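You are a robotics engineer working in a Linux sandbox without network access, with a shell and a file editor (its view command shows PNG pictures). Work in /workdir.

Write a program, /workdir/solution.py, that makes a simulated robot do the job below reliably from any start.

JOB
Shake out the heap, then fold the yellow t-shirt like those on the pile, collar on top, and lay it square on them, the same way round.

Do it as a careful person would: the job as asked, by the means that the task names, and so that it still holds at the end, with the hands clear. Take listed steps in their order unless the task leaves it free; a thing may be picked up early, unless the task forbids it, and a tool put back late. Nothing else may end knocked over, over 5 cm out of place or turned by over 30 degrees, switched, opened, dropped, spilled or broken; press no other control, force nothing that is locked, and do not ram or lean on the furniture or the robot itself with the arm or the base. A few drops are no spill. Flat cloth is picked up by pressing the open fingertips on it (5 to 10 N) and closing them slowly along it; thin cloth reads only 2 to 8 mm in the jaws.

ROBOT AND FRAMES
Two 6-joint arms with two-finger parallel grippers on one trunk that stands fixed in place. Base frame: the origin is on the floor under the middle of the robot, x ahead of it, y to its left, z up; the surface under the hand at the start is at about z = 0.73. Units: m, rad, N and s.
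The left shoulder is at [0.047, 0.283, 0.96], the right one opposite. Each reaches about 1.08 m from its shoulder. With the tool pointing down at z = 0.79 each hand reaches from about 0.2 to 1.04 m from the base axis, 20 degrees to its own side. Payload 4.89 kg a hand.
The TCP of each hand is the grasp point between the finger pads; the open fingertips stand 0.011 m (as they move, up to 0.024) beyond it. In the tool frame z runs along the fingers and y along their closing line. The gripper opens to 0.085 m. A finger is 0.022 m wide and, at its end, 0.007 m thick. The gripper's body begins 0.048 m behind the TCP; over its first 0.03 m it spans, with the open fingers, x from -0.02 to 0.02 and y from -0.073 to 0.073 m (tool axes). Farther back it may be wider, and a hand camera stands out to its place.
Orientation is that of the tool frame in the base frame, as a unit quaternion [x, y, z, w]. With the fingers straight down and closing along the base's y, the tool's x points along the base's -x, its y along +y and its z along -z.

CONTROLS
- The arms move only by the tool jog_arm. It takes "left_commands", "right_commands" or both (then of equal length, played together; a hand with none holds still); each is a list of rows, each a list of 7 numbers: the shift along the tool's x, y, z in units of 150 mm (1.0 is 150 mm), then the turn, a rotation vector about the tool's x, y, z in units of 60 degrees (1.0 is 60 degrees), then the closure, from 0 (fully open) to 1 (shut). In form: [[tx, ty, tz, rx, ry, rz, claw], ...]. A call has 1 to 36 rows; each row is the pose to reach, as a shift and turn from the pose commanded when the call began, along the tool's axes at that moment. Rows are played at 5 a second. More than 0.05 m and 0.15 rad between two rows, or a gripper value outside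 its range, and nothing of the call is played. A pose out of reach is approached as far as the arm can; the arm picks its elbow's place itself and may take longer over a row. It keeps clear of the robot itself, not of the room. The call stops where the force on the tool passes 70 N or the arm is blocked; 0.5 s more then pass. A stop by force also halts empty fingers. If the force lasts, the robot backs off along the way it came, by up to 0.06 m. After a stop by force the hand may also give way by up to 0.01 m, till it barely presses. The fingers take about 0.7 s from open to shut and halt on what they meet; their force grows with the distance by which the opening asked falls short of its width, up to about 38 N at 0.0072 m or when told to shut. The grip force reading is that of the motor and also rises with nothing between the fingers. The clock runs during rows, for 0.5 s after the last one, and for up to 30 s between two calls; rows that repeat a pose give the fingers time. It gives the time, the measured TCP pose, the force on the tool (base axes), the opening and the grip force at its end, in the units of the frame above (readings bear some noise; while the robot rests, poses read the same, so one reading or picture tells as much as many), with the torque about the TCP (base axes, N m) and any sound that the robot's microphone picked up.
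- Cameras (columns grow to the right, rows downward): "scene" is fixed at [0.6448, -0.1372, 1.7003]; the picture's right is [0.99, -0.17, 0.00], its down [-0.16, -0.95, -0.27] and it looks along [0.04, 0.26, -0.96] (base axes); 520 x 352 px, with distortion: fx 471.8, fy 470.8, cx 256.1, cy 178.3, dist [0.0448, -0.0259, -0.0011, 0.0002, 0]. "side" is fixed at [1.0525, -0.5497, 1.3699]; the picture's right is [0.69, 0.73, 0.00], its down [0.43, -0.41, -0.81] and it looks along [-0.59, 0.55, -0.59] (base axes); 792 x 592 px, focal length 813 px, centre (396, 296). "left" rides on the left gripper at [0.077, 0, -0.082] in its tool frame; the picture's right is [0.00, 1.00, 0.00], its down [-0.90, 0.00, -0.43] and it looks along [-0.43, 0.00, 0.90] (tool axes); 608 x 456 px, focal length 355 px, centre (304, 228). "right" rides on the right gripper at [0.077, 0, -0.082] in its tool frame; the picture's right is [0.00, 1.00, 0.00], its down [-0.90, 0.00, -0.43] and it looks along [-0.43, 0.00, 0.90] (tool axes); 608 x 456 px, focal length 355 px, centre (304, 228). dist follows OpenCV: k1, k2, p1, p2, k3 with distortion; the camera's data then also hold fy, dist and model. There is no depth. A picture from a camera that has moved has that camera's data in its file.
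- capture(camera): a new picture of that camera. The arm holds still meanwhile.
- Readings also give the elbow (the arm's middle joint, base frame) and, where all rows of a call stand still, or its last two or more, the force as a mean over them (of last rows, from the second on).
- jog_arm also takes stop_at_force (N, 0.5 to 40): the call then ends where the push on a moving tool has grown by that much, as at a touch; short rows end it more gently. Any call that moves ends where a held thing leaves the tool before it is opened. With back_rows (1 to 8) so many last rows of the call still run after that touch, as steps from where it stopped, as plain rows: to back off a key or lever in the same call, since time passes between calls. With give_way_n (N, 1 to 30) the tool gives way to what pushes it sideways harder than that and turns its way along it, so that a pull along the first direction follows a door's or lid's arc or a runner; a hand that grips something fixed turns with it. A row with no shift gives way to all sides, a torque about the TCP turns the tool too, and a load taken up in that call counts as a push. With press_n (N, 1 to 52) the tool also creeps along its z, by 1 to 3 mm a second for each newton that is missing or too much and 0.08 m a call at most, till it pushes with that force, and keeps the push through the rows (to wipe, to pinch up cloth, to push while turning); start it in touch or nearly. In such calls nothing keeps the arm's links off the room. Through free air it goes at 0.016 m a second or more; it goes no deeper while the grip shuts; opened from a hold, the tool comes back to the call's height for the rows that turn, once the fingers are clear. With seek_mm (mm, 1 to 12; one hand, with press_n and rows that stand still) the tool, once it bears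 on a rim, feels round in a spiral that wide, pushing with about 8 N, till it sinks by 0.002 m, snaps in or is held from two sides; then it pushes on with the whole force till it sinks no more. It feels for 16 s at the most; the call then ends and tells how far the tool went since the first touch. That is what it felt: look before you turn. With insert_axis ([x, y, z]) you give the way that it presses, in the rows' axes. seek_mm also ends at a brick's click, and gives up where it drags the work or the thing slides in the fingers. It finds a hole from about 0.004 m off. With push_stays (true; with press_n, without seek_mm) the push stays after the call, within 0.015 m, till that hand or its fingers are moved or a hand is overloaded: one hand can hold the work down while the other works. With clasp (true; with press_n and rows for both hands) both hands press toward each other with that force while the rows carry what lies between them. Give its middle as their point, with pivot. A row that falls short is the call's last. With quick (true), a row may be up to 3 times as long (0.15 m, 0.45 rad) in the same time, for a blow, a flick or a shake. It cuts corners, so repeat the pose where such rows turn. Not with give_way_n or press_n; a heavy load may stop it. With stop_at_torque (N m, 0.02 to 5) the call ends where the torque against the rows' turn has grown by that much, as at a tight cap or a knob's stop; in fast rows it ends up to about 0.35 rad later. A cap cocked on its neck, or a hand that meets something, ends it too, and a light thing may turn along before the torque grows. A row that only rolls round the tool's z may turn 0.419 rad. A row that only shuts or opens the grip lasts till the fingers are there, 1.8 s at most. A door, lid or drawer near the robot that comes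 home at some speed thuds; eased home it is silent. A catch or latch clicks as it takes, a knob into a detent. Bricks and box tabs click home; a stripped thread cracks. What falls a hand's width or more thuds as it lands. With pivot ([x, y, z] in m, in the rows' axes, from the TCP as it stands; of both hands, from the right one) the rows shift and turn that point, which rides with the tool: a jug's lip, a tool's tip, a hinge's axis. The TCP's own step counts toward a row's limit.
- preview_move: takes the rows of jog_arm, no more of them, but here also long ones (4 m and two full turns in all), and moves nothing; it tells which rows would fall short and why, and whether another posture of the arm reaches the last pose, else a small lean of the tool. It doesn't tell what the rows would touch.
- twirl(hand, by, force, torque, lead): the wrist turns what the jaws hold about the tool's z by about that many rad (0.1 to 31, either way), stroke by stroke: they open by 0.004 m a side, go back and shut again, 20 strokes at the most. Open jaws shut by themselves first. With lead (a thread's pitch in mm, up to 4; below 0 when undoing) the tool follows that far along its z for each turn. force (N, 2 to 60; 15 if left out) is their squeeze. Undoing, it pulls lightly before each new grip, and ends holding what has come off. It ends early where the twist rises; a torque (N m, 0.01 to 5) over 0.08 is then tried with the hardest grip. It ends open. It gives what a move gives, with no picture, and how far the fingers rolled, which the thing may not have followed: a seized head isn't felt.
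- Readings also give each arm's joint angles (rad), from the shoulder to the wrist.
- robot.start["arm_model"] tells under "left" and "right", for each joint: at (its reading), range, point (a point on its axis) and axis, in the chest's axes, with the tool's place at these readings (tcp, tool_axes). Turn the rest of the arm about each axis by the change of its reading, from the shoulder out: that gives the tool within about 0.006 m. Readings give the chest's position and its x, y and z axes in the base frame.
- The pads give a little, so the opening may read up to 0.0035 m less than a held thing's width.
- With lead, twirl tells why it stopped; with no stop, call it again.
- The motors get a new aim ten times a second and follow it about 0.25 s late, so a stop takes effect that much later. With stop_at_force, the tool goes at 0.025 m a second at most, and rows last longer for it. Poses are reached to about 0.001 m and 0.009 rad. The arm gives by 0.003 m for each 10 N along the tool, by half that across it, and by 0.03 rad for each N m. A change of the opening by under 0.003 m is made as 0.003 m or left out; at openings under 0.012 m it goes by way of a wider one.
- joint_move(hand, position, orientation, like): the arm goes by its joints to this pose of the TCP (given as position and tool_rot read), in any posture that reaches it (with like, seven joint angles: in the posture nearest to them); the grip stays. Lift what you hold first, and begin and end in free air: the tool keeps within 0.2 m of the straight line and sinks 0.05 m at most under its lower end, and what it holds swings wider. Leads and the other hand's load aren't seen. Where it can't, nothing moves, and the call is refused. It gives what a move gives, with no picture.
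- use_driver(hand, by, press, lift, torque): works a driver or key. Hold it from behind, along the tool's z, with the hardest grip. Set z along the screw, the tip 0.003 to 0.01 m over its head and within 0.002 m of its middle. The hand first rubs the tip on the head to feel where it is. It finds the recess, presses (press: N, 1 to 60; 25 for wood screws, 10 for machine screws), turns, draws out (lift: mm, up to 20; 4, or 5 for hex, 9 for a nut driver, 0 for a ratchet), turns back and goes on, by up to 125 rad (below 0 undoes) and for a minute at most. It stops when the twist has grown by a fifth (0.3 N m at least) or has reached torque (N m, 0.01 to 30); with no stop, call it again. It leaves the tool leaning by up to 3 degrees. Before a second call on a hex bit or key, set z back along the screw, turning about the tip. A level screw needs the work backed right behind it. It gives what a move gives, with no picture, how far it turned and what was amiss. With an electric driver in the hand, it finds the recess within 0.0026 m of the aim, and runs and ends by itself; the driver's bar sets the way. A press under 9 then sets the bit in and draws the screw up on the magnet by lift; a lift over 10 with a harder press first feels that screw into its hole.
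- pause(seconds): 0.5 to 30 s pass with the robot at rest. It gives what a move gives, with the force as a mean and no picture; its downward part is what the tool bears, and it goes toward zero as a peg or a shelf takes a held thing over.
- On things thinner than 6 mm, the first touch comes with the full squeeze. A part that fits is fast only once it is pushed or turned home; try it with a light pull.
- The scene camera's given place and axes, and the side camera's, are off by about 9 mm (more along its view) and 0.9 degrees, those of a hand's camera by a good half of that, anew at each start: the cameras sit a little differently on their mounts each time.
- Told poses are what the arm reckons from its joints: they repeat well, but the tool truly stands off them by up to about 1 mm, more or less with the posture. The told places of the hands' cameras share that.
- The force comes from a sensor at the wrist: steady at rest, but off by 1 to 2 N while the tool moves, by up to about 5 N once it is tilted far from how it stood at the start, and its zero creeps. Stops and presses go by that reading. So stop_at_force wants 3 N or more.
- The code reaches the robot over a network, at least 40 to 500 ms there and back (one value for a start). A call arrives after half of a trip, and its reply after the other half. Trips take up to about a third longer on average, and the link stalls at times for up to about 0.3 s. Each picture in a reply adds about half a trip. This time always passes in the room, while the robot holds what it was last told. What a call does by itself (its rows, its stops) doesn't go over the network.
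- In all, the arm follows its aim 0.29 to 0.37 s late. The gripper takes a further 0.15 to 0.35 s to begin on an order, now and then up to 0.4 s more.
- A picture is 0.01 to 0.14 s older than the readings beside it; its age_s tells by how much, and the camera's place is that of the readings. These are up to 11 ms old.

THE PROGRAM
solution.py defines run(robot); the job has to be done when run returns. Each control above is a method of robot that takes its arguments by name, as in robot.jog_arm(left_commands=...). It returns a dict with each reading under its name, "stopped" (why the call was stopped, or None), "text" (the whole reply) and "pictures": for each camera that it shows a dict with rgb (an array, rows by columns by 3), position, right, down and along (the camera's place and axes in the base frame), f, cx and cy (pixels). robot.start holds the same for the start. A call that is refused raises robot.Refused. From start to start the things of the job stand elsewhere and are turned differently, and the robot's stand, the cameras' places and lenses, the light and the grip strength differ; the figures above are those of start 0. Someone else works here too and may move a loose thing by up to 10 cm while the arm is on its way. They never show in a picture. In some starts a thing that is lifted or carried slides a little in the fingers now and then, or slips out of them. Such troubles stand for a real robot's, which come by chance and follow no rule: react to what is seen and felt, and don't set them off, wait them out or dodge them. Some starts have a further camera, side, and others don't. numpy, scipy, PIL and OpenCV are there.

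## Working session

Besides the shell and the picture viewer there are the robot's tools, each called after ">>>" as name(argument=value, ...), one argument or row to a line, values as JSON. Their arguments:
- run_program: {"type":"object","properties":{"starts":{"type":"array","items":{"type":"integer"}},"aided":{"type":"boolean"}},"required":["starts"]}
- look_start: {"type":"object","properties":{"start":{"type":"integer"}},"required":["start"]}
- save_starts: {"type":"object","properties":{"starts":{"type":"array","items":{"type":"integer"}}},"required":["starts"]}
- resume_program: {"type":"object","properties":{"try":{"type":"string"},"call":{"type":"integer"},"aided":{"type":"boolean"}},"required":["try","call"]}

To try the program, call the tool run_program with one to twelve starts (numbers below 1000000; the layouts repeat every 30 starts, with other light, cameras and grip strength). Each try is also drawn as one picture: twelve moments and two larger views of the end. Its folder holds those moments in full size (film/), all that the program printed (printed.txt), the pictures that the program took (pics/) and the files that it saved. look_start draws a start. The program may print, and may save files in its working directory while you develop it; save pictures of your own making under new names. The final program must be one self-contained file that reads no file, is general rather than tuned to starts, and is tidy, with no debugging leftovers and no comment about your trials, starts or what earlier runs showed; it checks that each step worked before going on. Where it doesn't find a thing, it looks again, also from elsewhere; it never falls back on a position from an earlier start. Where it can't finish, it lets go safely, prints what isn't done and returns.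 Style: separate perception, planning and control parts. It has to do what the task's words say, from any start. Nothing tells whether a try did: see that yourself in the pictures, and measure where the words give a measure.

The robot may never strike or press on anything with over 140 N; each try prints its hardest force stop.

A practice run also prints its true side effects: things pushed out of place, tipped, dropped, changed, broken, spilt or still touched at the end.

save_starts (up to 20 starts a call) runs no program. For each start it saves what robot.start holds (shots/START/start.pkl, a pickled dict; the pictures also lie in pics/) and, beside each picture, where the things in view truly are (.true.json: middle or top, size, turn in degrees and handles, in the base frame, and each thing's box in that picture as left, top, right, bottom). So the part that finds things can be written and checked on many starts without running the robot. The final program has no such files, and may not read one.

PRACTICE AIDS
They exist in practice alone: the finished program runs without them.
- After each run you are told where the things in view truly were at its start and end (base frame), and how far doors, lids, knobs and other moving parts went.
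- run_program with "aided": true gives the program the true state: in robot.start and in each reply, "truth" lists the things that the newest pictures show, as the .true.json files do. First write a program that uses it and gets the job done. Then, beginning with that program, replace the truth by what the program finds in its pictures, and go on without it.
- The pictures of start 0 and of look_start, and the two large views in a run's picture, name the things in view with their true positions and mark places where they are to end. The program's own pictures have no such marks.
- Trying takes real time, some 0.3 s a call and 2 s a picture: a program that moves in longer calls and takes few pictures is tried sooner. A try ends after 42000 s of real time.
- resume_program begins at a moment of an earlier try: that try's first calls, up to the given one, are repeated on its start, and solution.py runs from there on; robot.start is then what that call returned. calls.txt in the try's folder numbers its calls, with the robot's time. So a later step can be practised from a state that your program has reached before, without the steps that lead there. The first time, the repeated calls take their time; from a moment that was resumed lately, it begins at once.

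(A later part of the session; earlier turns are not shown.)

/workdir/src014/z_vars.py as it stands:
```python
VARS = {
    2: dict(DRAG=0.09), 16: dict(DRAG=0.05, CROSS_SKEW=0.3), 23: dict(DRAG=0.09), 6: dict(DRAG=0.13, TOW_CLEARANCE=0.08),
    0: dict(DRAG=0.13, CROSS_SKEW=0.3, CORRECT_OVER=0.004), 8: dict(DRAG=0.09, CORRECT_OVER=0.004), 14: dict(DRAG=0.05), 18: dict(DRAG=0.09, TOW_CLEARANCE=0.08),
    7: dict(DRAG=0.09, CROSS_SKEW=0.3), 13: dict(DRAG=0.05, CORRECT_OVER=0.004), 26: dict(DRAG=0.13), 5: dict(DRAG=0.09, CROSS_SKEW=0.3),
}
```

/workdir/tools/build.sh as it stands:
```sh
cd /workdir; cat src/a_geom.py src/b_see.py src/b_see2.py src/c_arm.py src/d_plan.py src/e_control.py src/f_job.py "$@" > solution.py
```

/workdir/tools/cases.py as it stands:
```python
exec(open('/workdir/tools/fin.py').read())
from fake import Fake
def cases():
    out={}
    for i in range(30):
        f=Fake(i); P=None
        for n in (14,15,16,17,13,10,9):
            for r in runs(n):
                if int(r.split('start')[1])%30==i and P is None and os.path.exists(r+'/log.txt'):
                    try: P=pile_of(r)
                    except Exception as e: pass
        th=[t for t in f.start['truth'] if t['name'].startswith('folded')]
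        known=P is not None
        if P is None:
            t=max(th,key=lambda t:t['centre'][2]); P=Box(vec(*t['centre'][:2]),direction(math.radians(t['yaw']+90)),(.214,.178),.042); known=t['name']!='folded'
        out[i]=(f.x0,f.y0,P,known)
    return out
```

```bash
cd /workdir && sh tools/build.sh src/z_dev.py src/z_vars.py && wc -l solution.py && cat src/z_vars.py && ls
```

```text
1327 solution.py
def axial():
    global TOW_YAW, HELD_IN
    TOW_YAW, HELD_IN = math.pi / 2, 0.0265
    lateral = Tow.poses
    def poses(self, track):
        way = lateral(self, track)
        way[:, PITCH], way[:, ROLL] = way[:, ROLL].copy(), -way[:, PITCH].copy()
        way[:, YAW] += math.pi / 2
        return way
    def first_way(self, floor):
        way, trail = self.way(), direction(self.trail)
        grip = pinch(self.grip - 0.01 * trail, trail, 0.052, floor + 0.003)
        way[:, PITCH:GAP] *= np.minimum(1, (distance_to_go(way)[0] - distance_to_go(way)) / 0.08)[:, None]
        return [*grip, *way[1:]]
    Tow.poses, Tow.first_way = poses, first_way
L1 = dict(PINCH_LEAN=0.6, TOW_LEAN=0.7, TOW_CLEARANCE=0.03)
L2 = dict(PINCH_LEAN=0.75, TOW_LEAN=0.7, TOW_CLEARANCE=0.045)
L3 = dict(PINCH_LEAN=0.3, TOW_LEAN=0.3, TOW_CLEARANCE=0.03)
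L4 = dict(PINCH_LEAN=0.3, TOW_LEAN=0.7, TOW_CLEARANCE=0.02)
A1 = dict(AXIAL=1, TOW_LEAN=0.6, TOW_CLEARANCE=0.03)
VARS = {
    2: dict(L1), 18: dict(L1, STROKE_APART=0.6), 8: dict(L1, STROKE_APART=0.6, CORRECT_OVER=0.004), 23: dict(L1, TOW_CLEARANCE=0.02),
    7: dict(L2, CORRECT_OVER=0.004), 0: dict(L2, STROKE_APART=0.6),
    26: dict(L3), 16: dict(L3, STROKE_APART=0.6), 14: dict(L4),
    5: dict(A1), 20: dict(A1, STROKE_APART=0.6), 6: dict(A1, TOW_CLEARANCE=0.045),
}
dev
old
pics
runs
shots
solution.py
src
src013
src014
start0
tmp
tools
```

```bash
cd /workdir && cat src/d_plan.py
```

```text
# ---------------------------------------------------------------- planning: the cloth's ways

HOVER = 0.075
SHIRT_LENGTH = 0.4
TONGUES = vec(0.175, 0.145, 0.205)
PINCH_LEAN = 0.6
TOW_LEAN = 0.7
TOW_CLEARANCE = 0.03
TOW_YAW = math.pi
HELD_IN = 0.017
TAPER = 0.004
STROKE_APART = 0.3


class Layout:
    """Where on the table the shirt is laid, so that it lies clear and both arms reach it.

    The shaken shirt is laid from `line` away from the robot. Then it is spread with the middle of
    its hem at `foot`, facing `angle`. The first fold draws it by `pull` toward the robot."""

    def __init__(self, table, pile):
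        near, left = table[:, 0].min(), table[:, 1].max()
        clear = pile.corners(0.025)[:, 1].max()
        self.line = vec(max(near + 0.08, 0.42), min(left - 0.27, max(0.0, clear + 0.26)))
        angle, pull, x, y = (grid.ravel() for grid in np.meshgrid(
            np.radians([90, 85, 80, 75, 70, 65]), [0.0, 0.08, 0.12], near + np.arange(0.23, 0.5, 0.01),
            left - np.arange(0.03, 0.3, 0.01)))

        def places(*points):
            down, out, pulled = np.array(points).T[..., None]
            out = out - pulled * pull
            return np.stack([x - down * np.cos(angle) + out * np.sin(angle),
                             y - down * np.sin(angle) - out * np.cos(angle)], -1)

        lying = places((0, -0.16, 0), (0.3, -0.22, 0), (0.38, -0.1, 0), (0.3, 0.22, 0), (0.41, 0.07, 0),
                       (-0.02, -0.09, 1), (0.38, -0.09, 1))
        grips = {"left": places((0, 0.15, 1), (0.37, -0.08, 1), (0.33, -0.15, 0), (0, -0.15, 0)),
                 "right": places((0, 0.12, 0), (-0.03, 0.08, 1), (0.3, 0.21, 1), (0.3, -0.21, 1))}
        spans = np.concatenate([length(grips[side] - SHOULDERS[side][:2]) for side in SIDES])
        room = np.minimum(np.minimum(lying[..., 0] - near, left - lying[..., 1]), lying[..., 1] - clear).min(0)
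        stretch = np.maximum(spans - 0.84, 0) + np.maximum(0.36 - spans, 0)
        price = (10 * np.maximum(0.025 - room, 0) + np.maximum(0.05 - room, 0) + 20 * (stretch ** 2).sum(0)
                 + 0.1 * spans.max(0) + 0.9 * pull + 0.1 * angle)
        best = price.argmin()
        self.foot, self.angle, self.pull = vec(x[best], y[best]), angle[best], pull[best]

    def pull_needed(self, shirt):
        pull = self.pull + (shirt.at(-shirt.length / 2) - self.foot) @ shirt.across
        return pull if self.pull and pull > 0.03 else 0.0


def raised(row, rise):
    return row + rise * np.eye(8)[H]


def pinch(xy, closing, gap, height=0.0, pitch=0.0, hover=HOVER):
    """Down onto the cloth with open fingers, which then shut along the direction `closing`."""
    down = pose(xy, height, heading(closing) - math.pi / 2, pitch, 0.0, gap)
    return [raised(down, rise) for rise in (hover, 0.022, 0.006, 0.0, 0.0)] + [down + np.eye(8)[SHUT]]


def release(last, back=0.03):
    """Opens the fingers and draws them off the cloth along their own line."""
    opened = last * (1 - np.eye(8)[SHUT])
    drawn = opened.copy()
    drawn[:YAW] -= back * frames(last)[1][:, 2]
    return [opened, drawn, raised(drawn, 0.06)]


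def stroke_out(last, outward, height):
    """Opens the fingers and strokes the edge that they held flat."""
    stroke = [pose(last[:H] + far * outward, height, last[YAW], last[PITCH], 0.3 * last[ROLL], last[GAP])
              for far in (0.012, 0.05)]
    return [last * (1 - np.eye(8)[SHUT]), *stroke, raised(stroke[-1], 0.08)]


def taut(middle, angle, half, height, pitch, rolls=(0.0, 0.0)):
    """Two hands that face each other with the cloth between them, their fingers closing along `angle`."""
    across = left_of(direction(angle))
    return [pose(middle + sign * half * across, height, angle - sign * math.pi / 2, pitch, sign * roll, 0.03, True)
            for sign, roll in zip((1, -1), rolls)]


def carried(grips, stages):
    """The two hands' ways from their pinches through these stages to the release."""
    return [[*grip, *poses, *release(poses[-1])] for grip, poses in zip(grips, zip(*stages))]


def shake_ways(ends, line):
    """Takes the heap by two ends, lifts and stretches it, and lays it with the held line at `line`."""
    grips = [pinch(tip + 0.022 * inward, left_of(inward), 0.042, -0.0005, 0.25, hover=0.17) for tip, inward in ends]
    middle, half = (ends[0][0] + ends[1][0]) / 2, 0.47 * SHIRT_LENGTH
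    angle = heading(ends[0][0] - ends[1][0]) - math.pi / 2
    return carried(grips, [
        taut(middle, angle, 0.11, 0.05, 0.3), taut(middle, angle / 2, 0.15, 0.18, 0.45),
        taut(line + vec(0.3, 0), 0, half, 0.37, 0.7), taut(line + vec(0.33, 0), 0, half, 0.29, 0.7),
        taut(line + vec(0.03, 0), 0, half, 0.03, 0.6), taut(line, 0, half, 0.012, 0.6)])


def spread_ways(hem, layout):
    """Hangs the shirt up by its hem's corners and lays it down flat, the hem last."""
    across = unit(hem[0] - hem[1])
    inward, half = left_of(across), length(hem[0] - hem[1]) / 2 - 0.011
    grips = [pinch(corner + 0.028 * inward - sign * 0.011 * across, -sign * inward, 0.04, -0.0005, 0.3)
             for corner, sign in zip(hem, (1, -1))]
    start, middle, ahead = heading(-inward), hem.mean(0), direction(layout.angle)
    angle, rolls, drop = start + wrap(layout.angle - start), vec(-0.8, 0.3), SHIRT_LENGTH - 0.02
    line = layout.foot - 0.025 * ahead
    landing = line - (drop + 0.02) * ahead
    return carried(grips, [
        taut(middle + 0.04 * inward, start, half, 0.04, 0.3), taut(middle + 0.12 * inward, start, half, 0.2, 0.4),
        taut((middle + 0.25 * inward + landing) / 2, start + 0.35 * (angle - start), half, drop + 0.04, 0.4, rolls / 3),
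        taut(landing + 0.01 * ahead, angle, half, drop + 0.05, 0.4, rolls), taut(landing, angle, half, drop, 0.4, rolls),
        taut(line - 0.04 * ahead, angle, half, 0.04, 0.4), taut(line, angle, half, 0.006, 0.3)])


def fold_way(grip, toward, depth, gap, press, land, arch, pitch, points, pull=0.0):
    """Pinches the cloth at `grip`, draws it back by `pull`, and lays it over a crease `depth` further in."""
    way = pinch(grip, toward, gap, press, pitch)
    yaw, start, flap = way[0][YAW], grip - pull * toward, depth - gap / 2
    if pull:
        way += [pose(xy, 0.012, yaw, pitch, 0, gap, True) for xy in (grip - 0.01 * toward, start)]
    for part in np.arange(1, points + 1) / points:
        angle = math.pi * part
        way.append(pose(start + toward * flap * (1 - math.cos(angle)), arch * flap * math.sin(angle) + land * part,
                        yaw, pitch, -0.7 * part ** 1.5, 0.022, True))
    return way


def side_fold_ways(shirt, blob, sign, width, pull):
    """Lays the hem's corner and the sleeve of one side onto the back, as far as they still stick out."""
    rim, crease = shirt.local(blob.rim) * vec(1, sign), width / 2 - 0.005
    hem = np.append(rim[abs(rim[:, 1] - shirt.width / 2 + 0.025) < 0.015, 0], 0.0)
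    corner = float(np.clip(np.percentile(hem, 3) + shirt.length / 2, -0.006, 0.02)) + 0.016 - shirt.length / 2
    upper = rim[rim[:, 0] > 0]
    reach = upper @ vec(0.15, 0.99)
    sleeve = upper[reach > reach.max() - 0.004, 0].mean() - 0.003
    ways = []
    for along, further, press, land, facing in ((corner, TAPER, -0.001, 0.008, 1), (sleeve, 0.0, 0.0, 0.012, -1)):
        out = extent(shirt, blob, along, sign, 0.008) - 0.01
        if out > crease + 0.03:
            way = fold_way(shirt.at(along, sign * out), -sign * shirt.across, out - crease + further, 0.03, press,
                           land, 0.65, 0.2 * facing * sign, 6, pull)
            ways.append(way + release(way[-1]))
    return ways


def cross_fold_ways(strip, blob, size):
    """Lays the collar's end of the strip over the hem's, so that the collar's part gets this length."""
    crease = np.percentile(strip.local(blob.rim)[:, 0], 98) - size - 0.03
    ways = []
    for sign in (1, -1):
        along, across = shoulder(strip, blob, sign, 0.018) - vec(0.025, 0)
        way = fold_way(strip.at(along, across), -strip.axis, along - crease, 0.035, 0.0, 0.012, 0.6, -0.3 * sign, 8)
        ways.append(way + stroke_out(way[-1], STROKE_APART * sign * strip.across - strip.axis, 0.008))
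    return ways


def distance_to_go(way):
    return np.append(np.cumsum(length(np.diff(way[:, :H], axis=0))[::-1])[::-1], 0.0)


class Tow:
    """Drawing the folded shirt by a corner of its crease, like a trailer, till it lies on the pile.

    The shirt turns as if on an axle some way behind the grip; as that tongue's length is known only
    roughly, the track is chosen to serve for several."""

    def __init__(self, packet, pile, sign):
        self.packet, self.pile = packet, pile
        self.spot = vec(HELD_IN - packet.length / 2, sign * (packet.width / 2 - HELD_IN))
        self.grip = packet.at(*self.spot)
        self.trail = heading(packet.centre - self.grip)
        legs = int(np.clip(length(packet.centre - pile.centre) / 0.03, 3, 12))
        bounds = np.array([(0.005, 1.6)] + [(-0.8, 0.8)] * legs).T
        guess = vec(length(packet.centre - pile.centre) + 0.01, *np.zeros(legs))
        self.steering = least_squares(self.misfit, guess, bounds=bounds, max_nfev=40, ftol=1e-4).x
        end = self.track(self.steering)[-1]
        self.outcome = packet.placed(self.spot, end[:2], heading(packet.axis) + end[2] - self.trail)

    def track(self, steering):
        """For a length and the angles of pull: the grip's places, each with the trail for each tongue."""
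        step = steering[0] / len(steering[1:])
        rows = [vec(*self.grip, *np.full(len(TONGUES), self.trail))]
        for angle in steering[1:]:
            back = rows[-1][2] + angle
            trails = back + 2 * np.arctan(np.tan((rows[-1][2:] - back) / 2) * np.exp(-step / TONGUES))
            rows.append(vec(*(rows[-1][:2] - step * direction(back)), *trails))
        return np.array(rows)

    def poses(self, track):
        """The hand leans ahead of the corner, its camera over the shirt, and sideways for more reach."""
        pile, places, trails = self.pile, track[:, :2], track[:, 2]
        from_pile = np.minimum.accumulate(pile.distance(places))
        heights = np.interp(from_pile, (0.03, 0.15), (pile.height + TOW_CLEARANCE, 0.03))
        heights = np.minimum(heights, pile.height + 0.015 + 0.4 * distance_to_go(track))
        out = places - SHOULDERS["right"][:2]
        tilts, bearings = np.interp(length(out), (0.7, 0.9), (0, 0.8)), trails - np.arctan2(out[:, 1], out[:, 0])
        pitches, rolls = tilts * np.maximum(-np.cos(bearings), 0) - TOW_LEAN, tilts * np.sin(bearings)
        return np.array([pose(xy, height, trail - math.pi, pitch, roll, 0.035, True)
                         for xy, height, trail, pitch, roll in zip(places, heights, trails, pitches, rolls)])

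    def misfit(self, steering):
        """Off the pile, sharp steering (which skews the shirt if it comes late), a long track, poor reach."""
        track = self.track(steering)
        place, trails = track[-1, :2], track[-1, 2:]
        centres = place + length(self.spot) * np.stack([np.cos(trails), np.sin(trails)], -1)
        turns = wrap(trails - self.trail + heading(self.packet.axis) - heading(self.pile.axis))
        late = np.exp(-distance_to_go(track)[1:] / 0.1)
        errors = [(centres - self.pile.at(0.003)).ravel() / 0.005, turns / 0.05,
                  (0.8 + 2 * late) * steering[1:], 1.5 * np.diff(steering[1:]), steering[:1] / 0.4]
        if self.pile.distance(self.grip) > 0:
            errors.append(np.maximum(0.015 - skeleton("right", self.poses(track))[2][1:], 0) / 0.003)
        return np.concatenate(errors)

    def way(self):
        return subdivide({"right": self.poses(self.track(self.steering))}, 0.03, 0.2)["right"]

    def first_way(self, floor):
        """The way with the pinch before it, from which the hand comes to its lean by degrees."""
        way, trail = self.way(), direction(self.trail)
        grip = pinch(self.grip - 0.005 * trail, -left_of(trail), 0.06, floor + 0.002, -PINCH_LEAN)
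        staying = np.maximum(0, 1 - (distance_to_go(way)[0] - distance_to_go(way)) / 0.08)[:, None]
        way[:, PITCH:GAP] += staying * (grip[-1][PITCH:GAP] - way[:, PITCH:GAP])
        return [*grip, *way[1:]]
```

```bash
cd /workdir && sed -i 's/np.radians(\[90, 85, 80, 75, 70, 65\])/np.radians([90, 85, 80, 75, 70])/' src/d_plan.py && sh tools/build.sh src/z_dev.py src/z_vars.py && cat src/e_control.py src/f_job.py && cat src/z_dev.py
```

```text
# ---------------------------------------------------------------- control: the hands

class Hands:
    """Plays ways of poses on the robot and keeps track of where the hands are."""

    def __init__(self, robot):
        self.robot, self.reading = robot, robot.start
        self.now = {side: self.measured(side, pose((0, 0), 0)) for side in SIDES}

    def holds(self, side):
        return 0.0008 < self.reading[side + "_opening"] < 0.016

    def measured(self, side, like):
        rot = Rotation.from_quat(self.reading[side + "_tool_rot"]).as_matrix()
        return pose_of(vec(*self.reading[side + "_position"]), rot, like)

    def commands(self, side, way):
        (start, *tcps), (turned, *rots) = frames(np.array([self.now[side], *way]))
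        return [[*map(float, turned.T @ (tcp - start) / 0.15),
                 *map(float, Rotation.from_matrix(turned.T @ rot).as_rotvec() / (math.pi / 3)),
                 float(np.clip(1 - (1 - row[SHUT]) * row[GAP] / WIDE_OPEN, 0, 1))]
                for tcp, rot, row in zip(tcps, rots, way)]

    def jog(self, rows, options):
        """One call of jog_arm; tells whether it ran to its end."""
        commands = {side + "_commands": self.commands(side, way) for side, way in rows.items()}
        self.reading = self.robot.jog_arm(**commands, **options)
        cut_short = bool(self.reading["stopped"]) or "hand out of reach" in self.reading["text"]
        for side, way in rows.items():
            actual = self.measured(side, way[-1])
            free = not way[-1, SHUT] and way[-1, H] > 0.09
            astray = free and length(actual[:YAW] - way[-1, :YAW]) > 0.002
            self.now[side] = actual if cut_short or astray or "press_n" in options else way[-1].copy()
            if cut_short:
                self.now[side][SHUT] = self.reading[side + "_opening"] < 0.016
        return not cut_short

    def play(self, ways, step=0.044, **options):
        """Moves the hands along their ways; tells whether they got to the end."""
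        rows = subdivide({side: np.array([self.now[side], *way]) for side, way in ways.items()}, step, 0.13)
        return all(self.jog({side: way[first:first + 36] for side, way in rows.items()}, options)
                   for first in range(1, len(next(iter(rows.values()))), 36))

    def travel(self, goals):
        """Takes the empty hands through free air to these poses."""
        for _ in range(3):
            if self.play(plan_travel(self.now, goals)):
                return
        raise Trouble("an arm does not get where it should")

    def carry(self, ways, step=0.035, **options):
        if not self.play(ways, step, **options):
            raise Mishap(f"the move was cut short ({self.reading['stopped'] or 'out of reach'})")

    def check_grip(self, sides):
        if not all(self.holds(side) for side in sides):
            raise Mishap("a hand has no cloth")

    def let_go(self):
        """Sets down what the hands hold, opens them and lifts them clear."""
        ways = {}
        for side, now in self.now.items():
            if now[SHUT] or now[H] < HOVER:
                low = raised(now, min(0.0, 0.1 - now[H]) if self.holds(side) else 0.0)
                opened = low * (1 - np.eye(8)[SHUT])
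                ways[side] = [low, opened, raised(opened, max(0.02, 0.15 - low[H]))]
        if ways:
            self.play(ways)

    def picture(self):
        picture = self.robot.capture(camera="right")["pictures"]["right"]
        tool = frames(self.measured("right", self.now["right"]))
        return {**picture, "tool": tool, "opening": self.reading["right_opening"]}


# ---------------------------------------------------------------- control: looking

OVERVIEWS = ((0.48, -0.6), (0.5, -0.08), (0.62, -0.45), (0.55, 0.12), (0.4, -0.88), (0.38, -0.3))
PILE_VIEWS = ((0.45, -1.3, -0.05, 0.25, 0.0), (0.3, -0.3, 0.5, 0.35, 0.3),
              (0.3, 0.3, -0.4, 0.2, -0.3), (0.47, 1.57, -0.05, 0.35, 0.25))


class Eye:
    """Takes the right hand's camera where it sees things."""

    def __init__(self, hands):
        self.hands, self.mount, self.overviews = hands, np.zeros(6), []

    def view(self):
        return View(self.hands.picture(), self.mount)

    def view_from(self, goal, y):
        self.hands.travel({"right": goal, "left": parked("left", y)})
        return self.view()

    def above(self, xy, size, yaws=(0.0, 1.57)):
        return self.view_from(plan_look(xy, size / 0.76, yaws), xy[1])

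    def search(self, wanted, name, first=0):
        """Looks over the table from one place after another; gives the middle of the cloth that is wanted."""
        for place in OVERVIEWS[first:] + OVERVIEWS[:first]:
            self.overviews.append(self.view_from(pose(place, 0.5, 0, -0.05), max(0.1, place[1])))
            for blob in yellow_blobs(self.overviews[-1:], Chart((0.7, -0.3), 0.85, 0.004), 0.03):
                if wanted(blob):
                    return blob.centre
        raise Trouble(f"the {name} is not to be seen")

    def pile(self, first=0):
        """Finds and measures the pile, and by it the camera's error."""
        for attempt in range(first, first + 3):
            xy = self.search(lambda blob: blob.fill > 0.84 and 0.025 < blob.area < 0.055 and blob.centre[1] < -0.25,
                             "pile", 2 * attempt % len(OVERVIEWS))
            views = [self.view_from(plan_look(xy, distance, (yaw,), *aim), 0.1) for distance, yaw, *aim in PILE_VIEWS]
            views.append(self.overviews[-1])
            mount, height, misfit = calibrate(views, xy, 0.04)
            pile = pile_top(views, xy, height) if misfit < 2 else None
            if pile:
                self.mount = mount
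                return pile, chest_print(views[0], pile.centre, pile.axis, height)
        raise Trouble("the pile cannot be measured")

    def find_shirt(self, pile):
        return self.search(lambda blob: blob.area > 0.015 and pile.distance(blob.centre) > 0.08, "shirt", 1)

    def shirt(self, xy, size, pile, height=0.004, yaws=(0.0, 1.57)):
        """A view of the whole shirt, which is expected round xy, and its blob."""
        for _ in range(4):
            view = self.above(xy, size, yaws)
            blobs = [b for b in yellow_blobs([view], Chart(xy, 0.44), height) if pile.distance(b.centre) > 0.08]
            if blobs and blobs[0].whole:
                return view, blobs[0]
            xy, size = blobs[0].centre if blobs else self.find_shirt(pile), min(0.56, size + 0.08)
        raise Trouble("the shirt is not to be seen whole")


# ---------------------------------------------------------------- control: the job

TRIES = 4
CORRECT_OVER = 0.016


class Job:
    """The steps of the job; each looks, acts and looks again till its part is done."""

    def __init__(self, robot):
        self.hands = Hands(robot)
        self.eye = Eye(self.hands)
        self.deeper = 0.0
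        self.pile = self.pile_print = self.layout = None
        self.place = self.shirt = self.blob = None

    def attempt(self, action, *arguments):
        """Tells whether the action went through; if not, the hands are left open and clear."""
        try:
            action(*arguments)
            return True
        except Mishap as mishap:
            print(f"Looking again, as {mishap}.")
            self.hands.let_go()
            return False

    def look(self, xy, size, **options):
        view, self.blob = self.eye.shirt(xy, size, self.pile, **options)
        return view

    def grasp(self, ways, sides=SIDES, on_pile=False):
        """Follows the ways till the fingers hold the cloth; gives the rest of them."""
        hands = self.hands
        plan = plan_hands(ways, hands.now, sides, either_way=len(sides) == 2 or on_pile)
        hands.travel({side: way[0] for side, way in plan.items()})
        if "right" in plan and not on_pile and outline_shift(self.eye.view(), self.blob, plan["right"][0, :H]) > 0.015:
            raise Mishap("the shirt has been moved")
        shut = int(next(iter(plan.values()))[:, SHUT].argmax())
        hands.carry({side: raised(way[1:shut + 1], 0.0 if on_pile else -self.deeper) for side, way in plan.items()}, 0.044)
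        if not all(map(hands.holds, plan)):
            self.deeper = min(self.deeper + 0.0015, 0.006)
        hands.check_grip(plan)
        return {side: way[shut + 1:] for side, way in plan.items()}

    def move_cloth(self, ways, step=0.035):
        self.hands.carry(self.grasp(ways), step)

    def survey(self):
        self.pile, self.pile_print = self.eye.pile()
        self.place = self.eye.find_shirt(self.pile)
        self.layout = Layout(table_top(self.eye.overviews, self.pile), self.pile)

    def shake(self, size):
        """Lifts the heap by its two ends, shakes it and lays it down stretched."""
        hands, xy = self.hands, self.place
        views = [self.eye.view_from(plan_look(xy, size / 0.76, (0.4,), -0.15, 0.25, aside), xy[1]) for aside in (0.2, -0.1)]
        self.blob = blob_near(views, xy, 0.004)
        if self.blob is None or not self.blob.whole:
            raise Mishap("the heap is not where it was")
        rest = self.grasp(shake_ways(sorted(farthest_ends(self.blob), key=lambda end: -end[0][1]), self.layout.line))
        top = int(rest["right"][:, H].argmax())
        hands.carry({side: way[:top + 1] for side, way in rest.items()}, 0.044)
        hands.carry({side: [raised(way[top], rise) for rise in (-0.06, 0.03, -0.06, 0.03, 0, 0)]
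                     for side, way in rest.items()}, 0.14, quick=True)
        hands.check_grip(SIDES)
        hands.carry({side: way[top + 1:] for side, way in rest.items()}, 0.04)

    def shake_out(self):
        """Shakes the heap till its hem shows, then spreads the shirt by the hem till it lies open."""
        layout, size, hem, hem_side, spread = self.layout, 0.32, None, None, False
        for _ in range(2 * TRIES):
            if hem is None:
                spread = False
                if self.attempt(self.shake, size):
                    self.place, hem_side = layout.line + vec(0.14, 0), vec(1, 0)
            elif self.attempt(self.move_cloth, spread_ways(hem, layout), 0.04):
                self.place, hem_side, spread = layout.foot - 0.2 * direction(layout.angle), direction(layout.angle), True
            view = self.look(self.place, 0.5 if spread else 0.42)
            self.place, size = self.blob.centre, self.blob.length + 0.08
            hem = None if hem_side is None else find_hem(self.blob, hem_side)
            if spread and hem is not None:
                self.shirt = spread_shirt(self.blob, hem)
                if lies_open(self.shirt, self.blob):
                    if chest_print(view, self.shirt.centre, self.shirt.axis, 0.004):
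                        raise Trouble("the shirt lies face up")
                    return
        raise Trouble("the shirt does not come to lie open")

    def fold_side(self, sign):
        for tries_left in range(TRIES, -1, -1):
            pull = self.layout.pull_needed(self.shirt) if sign < 0 else 0.0
            ways = side_fold_ways(self.shirt, self.blob, sign, self.pile.width, pull)
            if not ways:
                return
            if tries_left:
                before = self.blob
                self.attempt(self.move_cloth, ways)
                self.look(self.shirt.at(0, (0.05 if sign < 0 else 0.0) - pull), 0.42 if sign < 0 else 0.36, height=0.006)
                self.shirt = follow(self.shirt, before, self.blob, -sign)
        raise Trouble("a side does not stay folded")

    def fold(self):
        """Lays both sides onto the back, and then the collar's end over the hem's."""
        self.fold_side(-1)
        self.fold_side(1)
        for _ in range(TRIES):
            strip = straight_sides(self.blob.rim, self.shirt.axis)
            self.attempt(self.move_cloth, cross_fold_ways(strip, self.blob, self.pile.length), 0.04)
            self.look(strip.at(-0.13), 0.33, height=0.012)
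            self.shirt = self.shirt.placed((0, 0), self.blob.centre, heading(strip.axis))
            if self.blob.length < (strip.length + self.pile.length) / 2:
                return
        raise Trouble("the collar's end does not stay folded")

    def confirm_pile(self):
        pile = self.pile
        seen = chest_print(self.eye.above(pile.centre, 0.33), pile.centre, pile.axis, pile.height)
        if not seen or not self.pile_print or abs(seen[0].corners() - self.pile_print[0].corners()).max() > 0.006:
            self.pile, self.pile_print = self.eye.pile()

    def tow(self, tow, dot):
        """Draws the shirt onto the pile, steering by where the print's dot trails behind the hand."""
        hands, sign, to_dot = self.hands, np.sign(tow.spot[1]), dot - tow.spot
        on_pile = self.pile.distance(tow.grip) < 0
        way = self.grasp([tow.first_way((self.pile.height + 0.004) * on_pile)], ("right",), on_pile)["right"]
        for to_go in () if on_pile else (0.26, 0.17, 0.11, 0.05):
            ahead = distance_to_go(way) > to_go
            if ahead.sum() < 2:
                continue
            hands.carry({"right": way[ahead]})
            hands.check_grip(["right"])
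            way, grip = way[~ahead], hands.now["right"]
            expected = grip[YAW] + TOW_YAW + heading(to_dot) - heading(-tow.spot)
            bearing = dot_bearing(self.eye.view(), grip[:YAW] + vec(0, 0, TABLE), length(to_dot), expected)
            if bearing is not None:
                tow = Tow(tow.packet.placed(tow.spot, grip[:H], bearing - heading(to_dot)), self.pile, sign)
                way = plan_hands([tow.way()], hands.now, ("right",), either_way=False)["right"][1:]
        hands.carry({"right": [*way, *release(way[-1], 0.045)]})

    def measure_packet(self, xy, axis):
        """The folded shirt on the table, and the place of the print's dot in its frame."""
        view = self.look(xy, 0.33, height=0.012)
        packet = straight_sides(self.blob.rim, axis)
        seen = chest_print(view, packet.centre, packet.axis, 0.025)
        if not seen:
            raise Trouble("the folded shirt does not show its front")
        return packet, packet.local(seen[1])

    def find_packet(self, packet, dot):
        """Where the folded shirt lies now, told by its print."""
        for xy in (self.pile.centre, self.hands.now["right"][:H], packet.centre):
            view = self.eye.above(xy, 0.36)
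            seen = chest_print(view, xy, self.pile.axis, self.pile.height + 0.028)
            if seen:
                return packet.placed(dot, seen[1], heading(seen[0].axis))
        raise Trouble("the folded shirt is not to be seen")

    def stack(self):
        """Tows the folded shirt onto the pile, and draws it straight there if need be."""
        self.confirm_pile()
        xy, axis = self.shirt.centre, -self.shirt.axis
        for _ in range(TRIES):
            packet, dot = self.measure_packet(xy, axis)
            if self.attempt(self.tow, Tow(packet, self.pile, -1), dot):
                break
            hand = self.hands.now["right"]
            if self.pile.distance(hand[:H]) < 0.02:
                break
            axis = direction(hand[YAW] + math.pi - math.atan2(packet.width, packet.length))
            xy = hand[:H] - 0.11 * direction(hand[YAW])
        else:
            raise Trouble("the folded shirt does not stay in the hand")
        for tries_left in range(TRIES - 1, -1, -1):
            packet = self.find_packet(packet, dot)
            error = off_square(packet, self.pile)
            if error < CORRECT_OVER or not tries_left:
                break
            tows = [tow for tow in (Tow(packet, self.pile, sign) for sign in (1, -1))
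                    if self.pile.distance(tow.grip) < -0.005 and off_square(tow.outcome, self.pile) < error - 0.005]
            if not tows:
                break
            self.attempt(self.tow, min(tows, key=lambda tow: off_square(tow.outcome, self.pile)), dot)
        if error > 0.025:
            raise Trouble(f"a corner lies {error:.3f} m off the pile's")


def run(robot):
    job = Job(robot)
    steps = ((job.survey, "finding the pile and the heap"), (job.shake_out, "shaking out the heap"),
             (job.fold, "folding the shirt"), (job.stack, "laying it square on the pile"))
    for done, (step, _) in enumerate(steps):
        try:
            step()
        except (Trouble, robot.Refused) as trouble:
            print(f"Not done: {', '.join(name for _, name in steps[done:])}; {trouble}.")
            with contextlib.suppress(robot.Refused):
                job.hands.let_go()
            return
    print("The shirt lies folded on the pile.")


import json, time
IDS = {5654: 0, 6040: 1, 5521: 2, 6331: 3, 6543: 4, 5426: 5, 6374: 6, 6185: 7, 5497: 8, 6056: 9, 6564: 10, 6791: 11, 6858: 12, 5162: 13, 6817: 14, 5617: 15, 6449: 16, 6005: 17, 5604: 18, 5408: 19, 5510: 20, 5704: 21, 5434: 22, 6013: 23, 6452: 24, 5969: 25, 5997: 26, 6542: 27, 4992: 28, 6894: 29}
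DEV = dict(calls=0, t=time.time(), tag="survey", pics=0)
def start_id(robot):
    x = robot.start["left_position"][0] * 1e4
    return IDS[min(IDS, key=lambda k: abs(k - x))]
def show(v):
    if isinstance(v, Box): return "%s %.4f %.4f %.4f %.4f" % (np.round(v.centre, 4).tolist(), heading(v.axis), v.length, v.width, v.height)
    return np.round(v, 4).tolist() if isinstance(v, (np.ndarray, float)) else v
def log(*a):
    with open("log.txt", "a") as f:
        print(*map(show, a), file=f)
def hook(owner, name, before=None, after=None):
    old = globals()[name] if owner is None else getattr(owner, name)
    def new(*a, **k):
        if isinstance(before, str): DEV["tag"] = before
        elif before: before(*a, **k)
        r = old(*a, **k)
        if after: after(r, *a, **k)
        return r
    if owner is None: globals()[name] = new
    else: setattr(owner, name, new)
def log_move(_, h, part, options):
    DEV["calls"] += 1
    r = h.reading
    notes = sorted({l for l in r["text"].split("\n") if not l.startswith(("left_", "right_", "clock", "chest", "left joints", "right joints"))})
    log("#%d t=%.1f %s %d rows %.0fs" % (DEV["calls"], r["clock"], DEV["tag"], len(next(iter(part.values()))), time.time() - DEV["t"]),
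        *["%s%s f%s o%.4f" % (s[0], np.round(h.measured(s, w[-1])[:6], 3).tolist(), np.round(r[s + "_contact_force"], 0).tolist(), r[s + "_opening"]) for s, w in part.items()], *notes)
    if DEV["tag"] == "T" and "right" in part and part["right"][0, SHUT]: log("rows", part["right"][:, :6].round(3))
    DEV["t"] = time.time()
def log_picture(r, rd):
    DEV["calls"] += 1
    DEV["pics"] += 1
    t = [x for x in r.get("truth") or [] if x["name"].startswith("yellow")]
    log("#%d PIC %d %s" % (DEV["calls"], DEV["pics"], DEV["tag"]), json.dumps({k: t[0][k] for k in ("lies_open", "top_z") if k in t[0]}) if t else "")
    with open("pics.jsonl", "a") as f:
        print(json.dumps(dict(call=DEV["calls"], cam="right", tag=DEV["tag"], truth=r.get("truth"), tcp=list(rd["right_position"]), rot=list(rd["right_tool_rot"]), opening=rd["right_opening"])), file=f)
def dev_picture(self):
    reply = self.robot.capture(camera="right")
    log_picture(reply, self.reading)
    return {**reply["pictures"]["right"], "tool": frames(self.measured("right", self.now["right"])), "opening": self.reading["right_opening"]}
Hands.picture = dev_picture
hook(Hands, "jog", after=log_move)
hook(Eye, "pile", after=lambda r, e, *a: log("pile", r[0], e.mount))
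hook(Layout, "__init__", after=lambda r, l, t, p: (DEV.update(layout=l), log("table", t[:, 0].min(), t[:, 1].max(), l.line, l.foot, l.angle, l.pull)))
hook(Job, "shake", "heap")
hook(None, "shake_ways", "S1")
hook(None, "spread_ways", "S2")
hook(None, "side_fold_ways", lambda s, b, sign, *a: DEV.update(tag="F1" if sign < 0 else "F2"), lambda r, s, b, sign, *a: log("shirt", s, b.area, len(r), [round(extent(s, b, u, sign), 3) for u in (-0.18, -0.1, 0, 0.1, 0.15)]))
hook(None, "cross_fold_ways", "X", lambda r, s, b, *a: log("strip", s, b.fill))
hook(None, "outline_shift", after=lambda r, *a: log("shift", r))
hook(None, "dot_bearing", after=lambda r, v, g, d, e: log("bearing", r and r - e))
hook(Tow, "__init__", after=lambda r, t, k, p, s: log("tow", s, t.steering.round(2), off_square(t.outcome, p), wrap(heading(t.outcome.axis) - heading(p.axis))))
hook(Job, "confirm_pile", "P")
hook(Job, "measure_packet", "K", lambda r, j, *a: log("packet", r[0], r[1], j.blob.fill))
hook(Job, "tow", "T")
hook(Job, "find_packet", "L", lambda r, j, *a: log("laid", r, j.pile.local(r.centre), wrap(heading(r.axis) - heading(j.pile.axis)), off_square(r, j.pile)))
def last_looks(_, job):
    DEV["tag"] = "E"
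    job.eye.view_from(plan_look(job.pile.centre, 0.4, (0.0,), 0.45), -0.5)
    job.eye.view_from(plan_look(job.pile.centre, 0.35, (-1.57,), 0.5), -0.5)
plain_stack = Job.stack
def dev_stack(job):
    try: plain_stack(job)
    finally: last_looks(None, job)
Job.stack = dev_stack
def choose(robot):
    var = VARS.get(start_id(robot), {})
    log("variant", var)
    globals().update(var)
    if var.get('AXIAL'): axial()
hook(None, "run", choose)
```

```bash
cd /workdir && timeout 500 python3 tmp/t.py 2>&1 | tail -35
```

```text
The shirt lies folded on the pile.
2 144 4s a80 p0.08 S1:9 S2:11 F1:9 F2:22 X:4 T:21 far 0.58 left 0.20 [1.08,0.8,0.8,0.26,-0.44,-0.79,-0.64,-0.75,-0.8,-0.8,-0.8,-0.8,-0.55]0.00510.026 1deg [0.006 0.002]
The shirt lies folded on the pile.
18 140 3s a75 p0.00 S1:44 S2:1 F1:5 F2:10 X:6 T:29 far 0.63 left 0.23 [1.03,0.8,0.64,0.18,-0.39,-0.8,-0.8,-0.8,-0.8,-0.8,-0.8,-0.55,-0.05]0.00390.0074 0deg [0.006 0.001]
The shirt lies folded on the pile.
8 145 5s a80 p0.00 S1:40 S2:6 F1:17 F2:36 X:1 T:13 far 0.63 left 0.34 [1.06,0.8,0.67,-0.01,-0.67,-0.8,-0.8,-0.8,-0.8,-0.8,-0.8,-0.64,-0.04]0.00370.0043 0deg [0.006 0.002]
The shirt lies folded on the pile.
23 139 6s a90 p0.00 S1:45 S2:5 F1:36 F2:36 X:13 T:48 far 0.54 left 0.38 [0.81,0.8,0.59,-0.14,-0.8,-0.8,-0.8,-0.8,-0.8,-0.8,-0.8,-0.76,-0.21]0.00440.0153 1deg [0.005 0.002]
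The shirt lies folded on the pile.
7 139 4s a90 p0.08 S1:40 S2:4 F1:36 F2:36 X:11 T:20 far 0.53 left 0.31 [0.92,0.8,0.8,0.15,-0.72,-0.8,-0.8,-0.8,-0.8,-0.8,-0.8,-0.8,-0.44]0.02420.1465 3deg [0.003 0.003]
The shirt lies folded on the pile.
0 138 4s a75 p0.08 S1:45 S2:15 F1:8 F2:30 X:4 T:47 far 0.53 left 0.25 [0.93,0.6,0.4,0.12,-0.19,-0.47,-0.69,-0.8,-0.8,-0.73,-0.49,-0.18,0.04]0.00350.0039 0deg [0.006 0.   ]
The shirt lies folded on the pile.
26 140 4s a75 p0.00 S1:45 S2:13 F1:11 F2:27 X:8 T:57 far 0.68 left 0.25 [1.1,0.8,0.52,0.12,-0.32,-0.7,-0.77,-0.79,-0.8,-0.8,-0.79,-0.45,0.02]0.00360.0039 -0deg [0.007 0.002]
The shirt lies folded on the pile.
16 145 4s a70 p0.08 S1:18 S2:15 F1:10 F2:12 X:2 T:59 far 0.52 left 0.22 [0.95,0.72,0.51,0.21,-0.11,-0.42,-0.66,-0.8,-0.8,-0.74,-0.51,-0.19,0.03]0.00350.0041 -0deg [ 0.007 -0.   ]
The shirt lies folded on the pile.
14 137 5s a70 p0.00 S1:19 S2:24 F1:36 F2:36 X:15 T:53 far 0.49 left 0.31 [0.62,-0.02,-0.13,-0.27,-0.42,-0.54,-0.61,-0.61,-0.55,-0.42,-0.25,-0.1,-0.0]0.00360.0068 1deg [0.005 0.002]
The shirt lies folded on the pile.
5 163 4s a80 p0.08 S1:9 S2:11 F1:14 F2:23 X:4 T:62 far 0.50 left 0.20 [0.87,0.8,0.56,0.19,-0.21,-0.57,-0.79,-0.8,-0.8,-0.8,-0.61,-0.26,0.0]0.00360.0057 -2deg [0.015 0.001]
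The shirt lies folded on the pile.
20 179 5s a90 p0.00 S1:40 S2:-0 F1:36 F2:36 X:2 T:50 far 0.59 left 0.26 [0.92,0.8,0.8,0.04,-0.8,-0.8,-0.8,-0.8,-0.8,-0.8,-0.8,-0.8,-0.48]0.00460.0163 5deg [0.01  0.007]
Not done: laying it square on the pile; the cloth is out of the arms' reach.
6 116 5s a75 p0.00 S1:45 S2:1 F1:10 F2:36 X:5 [] [0.43,-0.66,-0.66,-0.67,-0.66,-0.67,-0.69,-0.68,-0.63,-0.59,-0.5,-0.05,0.32]0.39570.6681 100deg [-0.21   0.674]
Traceback (most recent call last):
  File "/workdir/tmp/t.py", line 13, in <module>
    poly(im,ch,f.P.corners()); poly(im,ch,f.K.corners(),(0,150,0)); poly(im,ch,np.array(f.path),(0,0,255),False); ims.append(label(im,str(i)))
                                                                    ~~~~^^^^^^^^^^^^^^^^^^^^^^^^^^^^^^^^^^^^^^^^
  File "<string>", line 28, in poly
  File "<string>", line 26, in px
  File "<string>", line 122, in cell_of
ValueError: operands could not be broadcast together with shapes (0,) (2,) 
```

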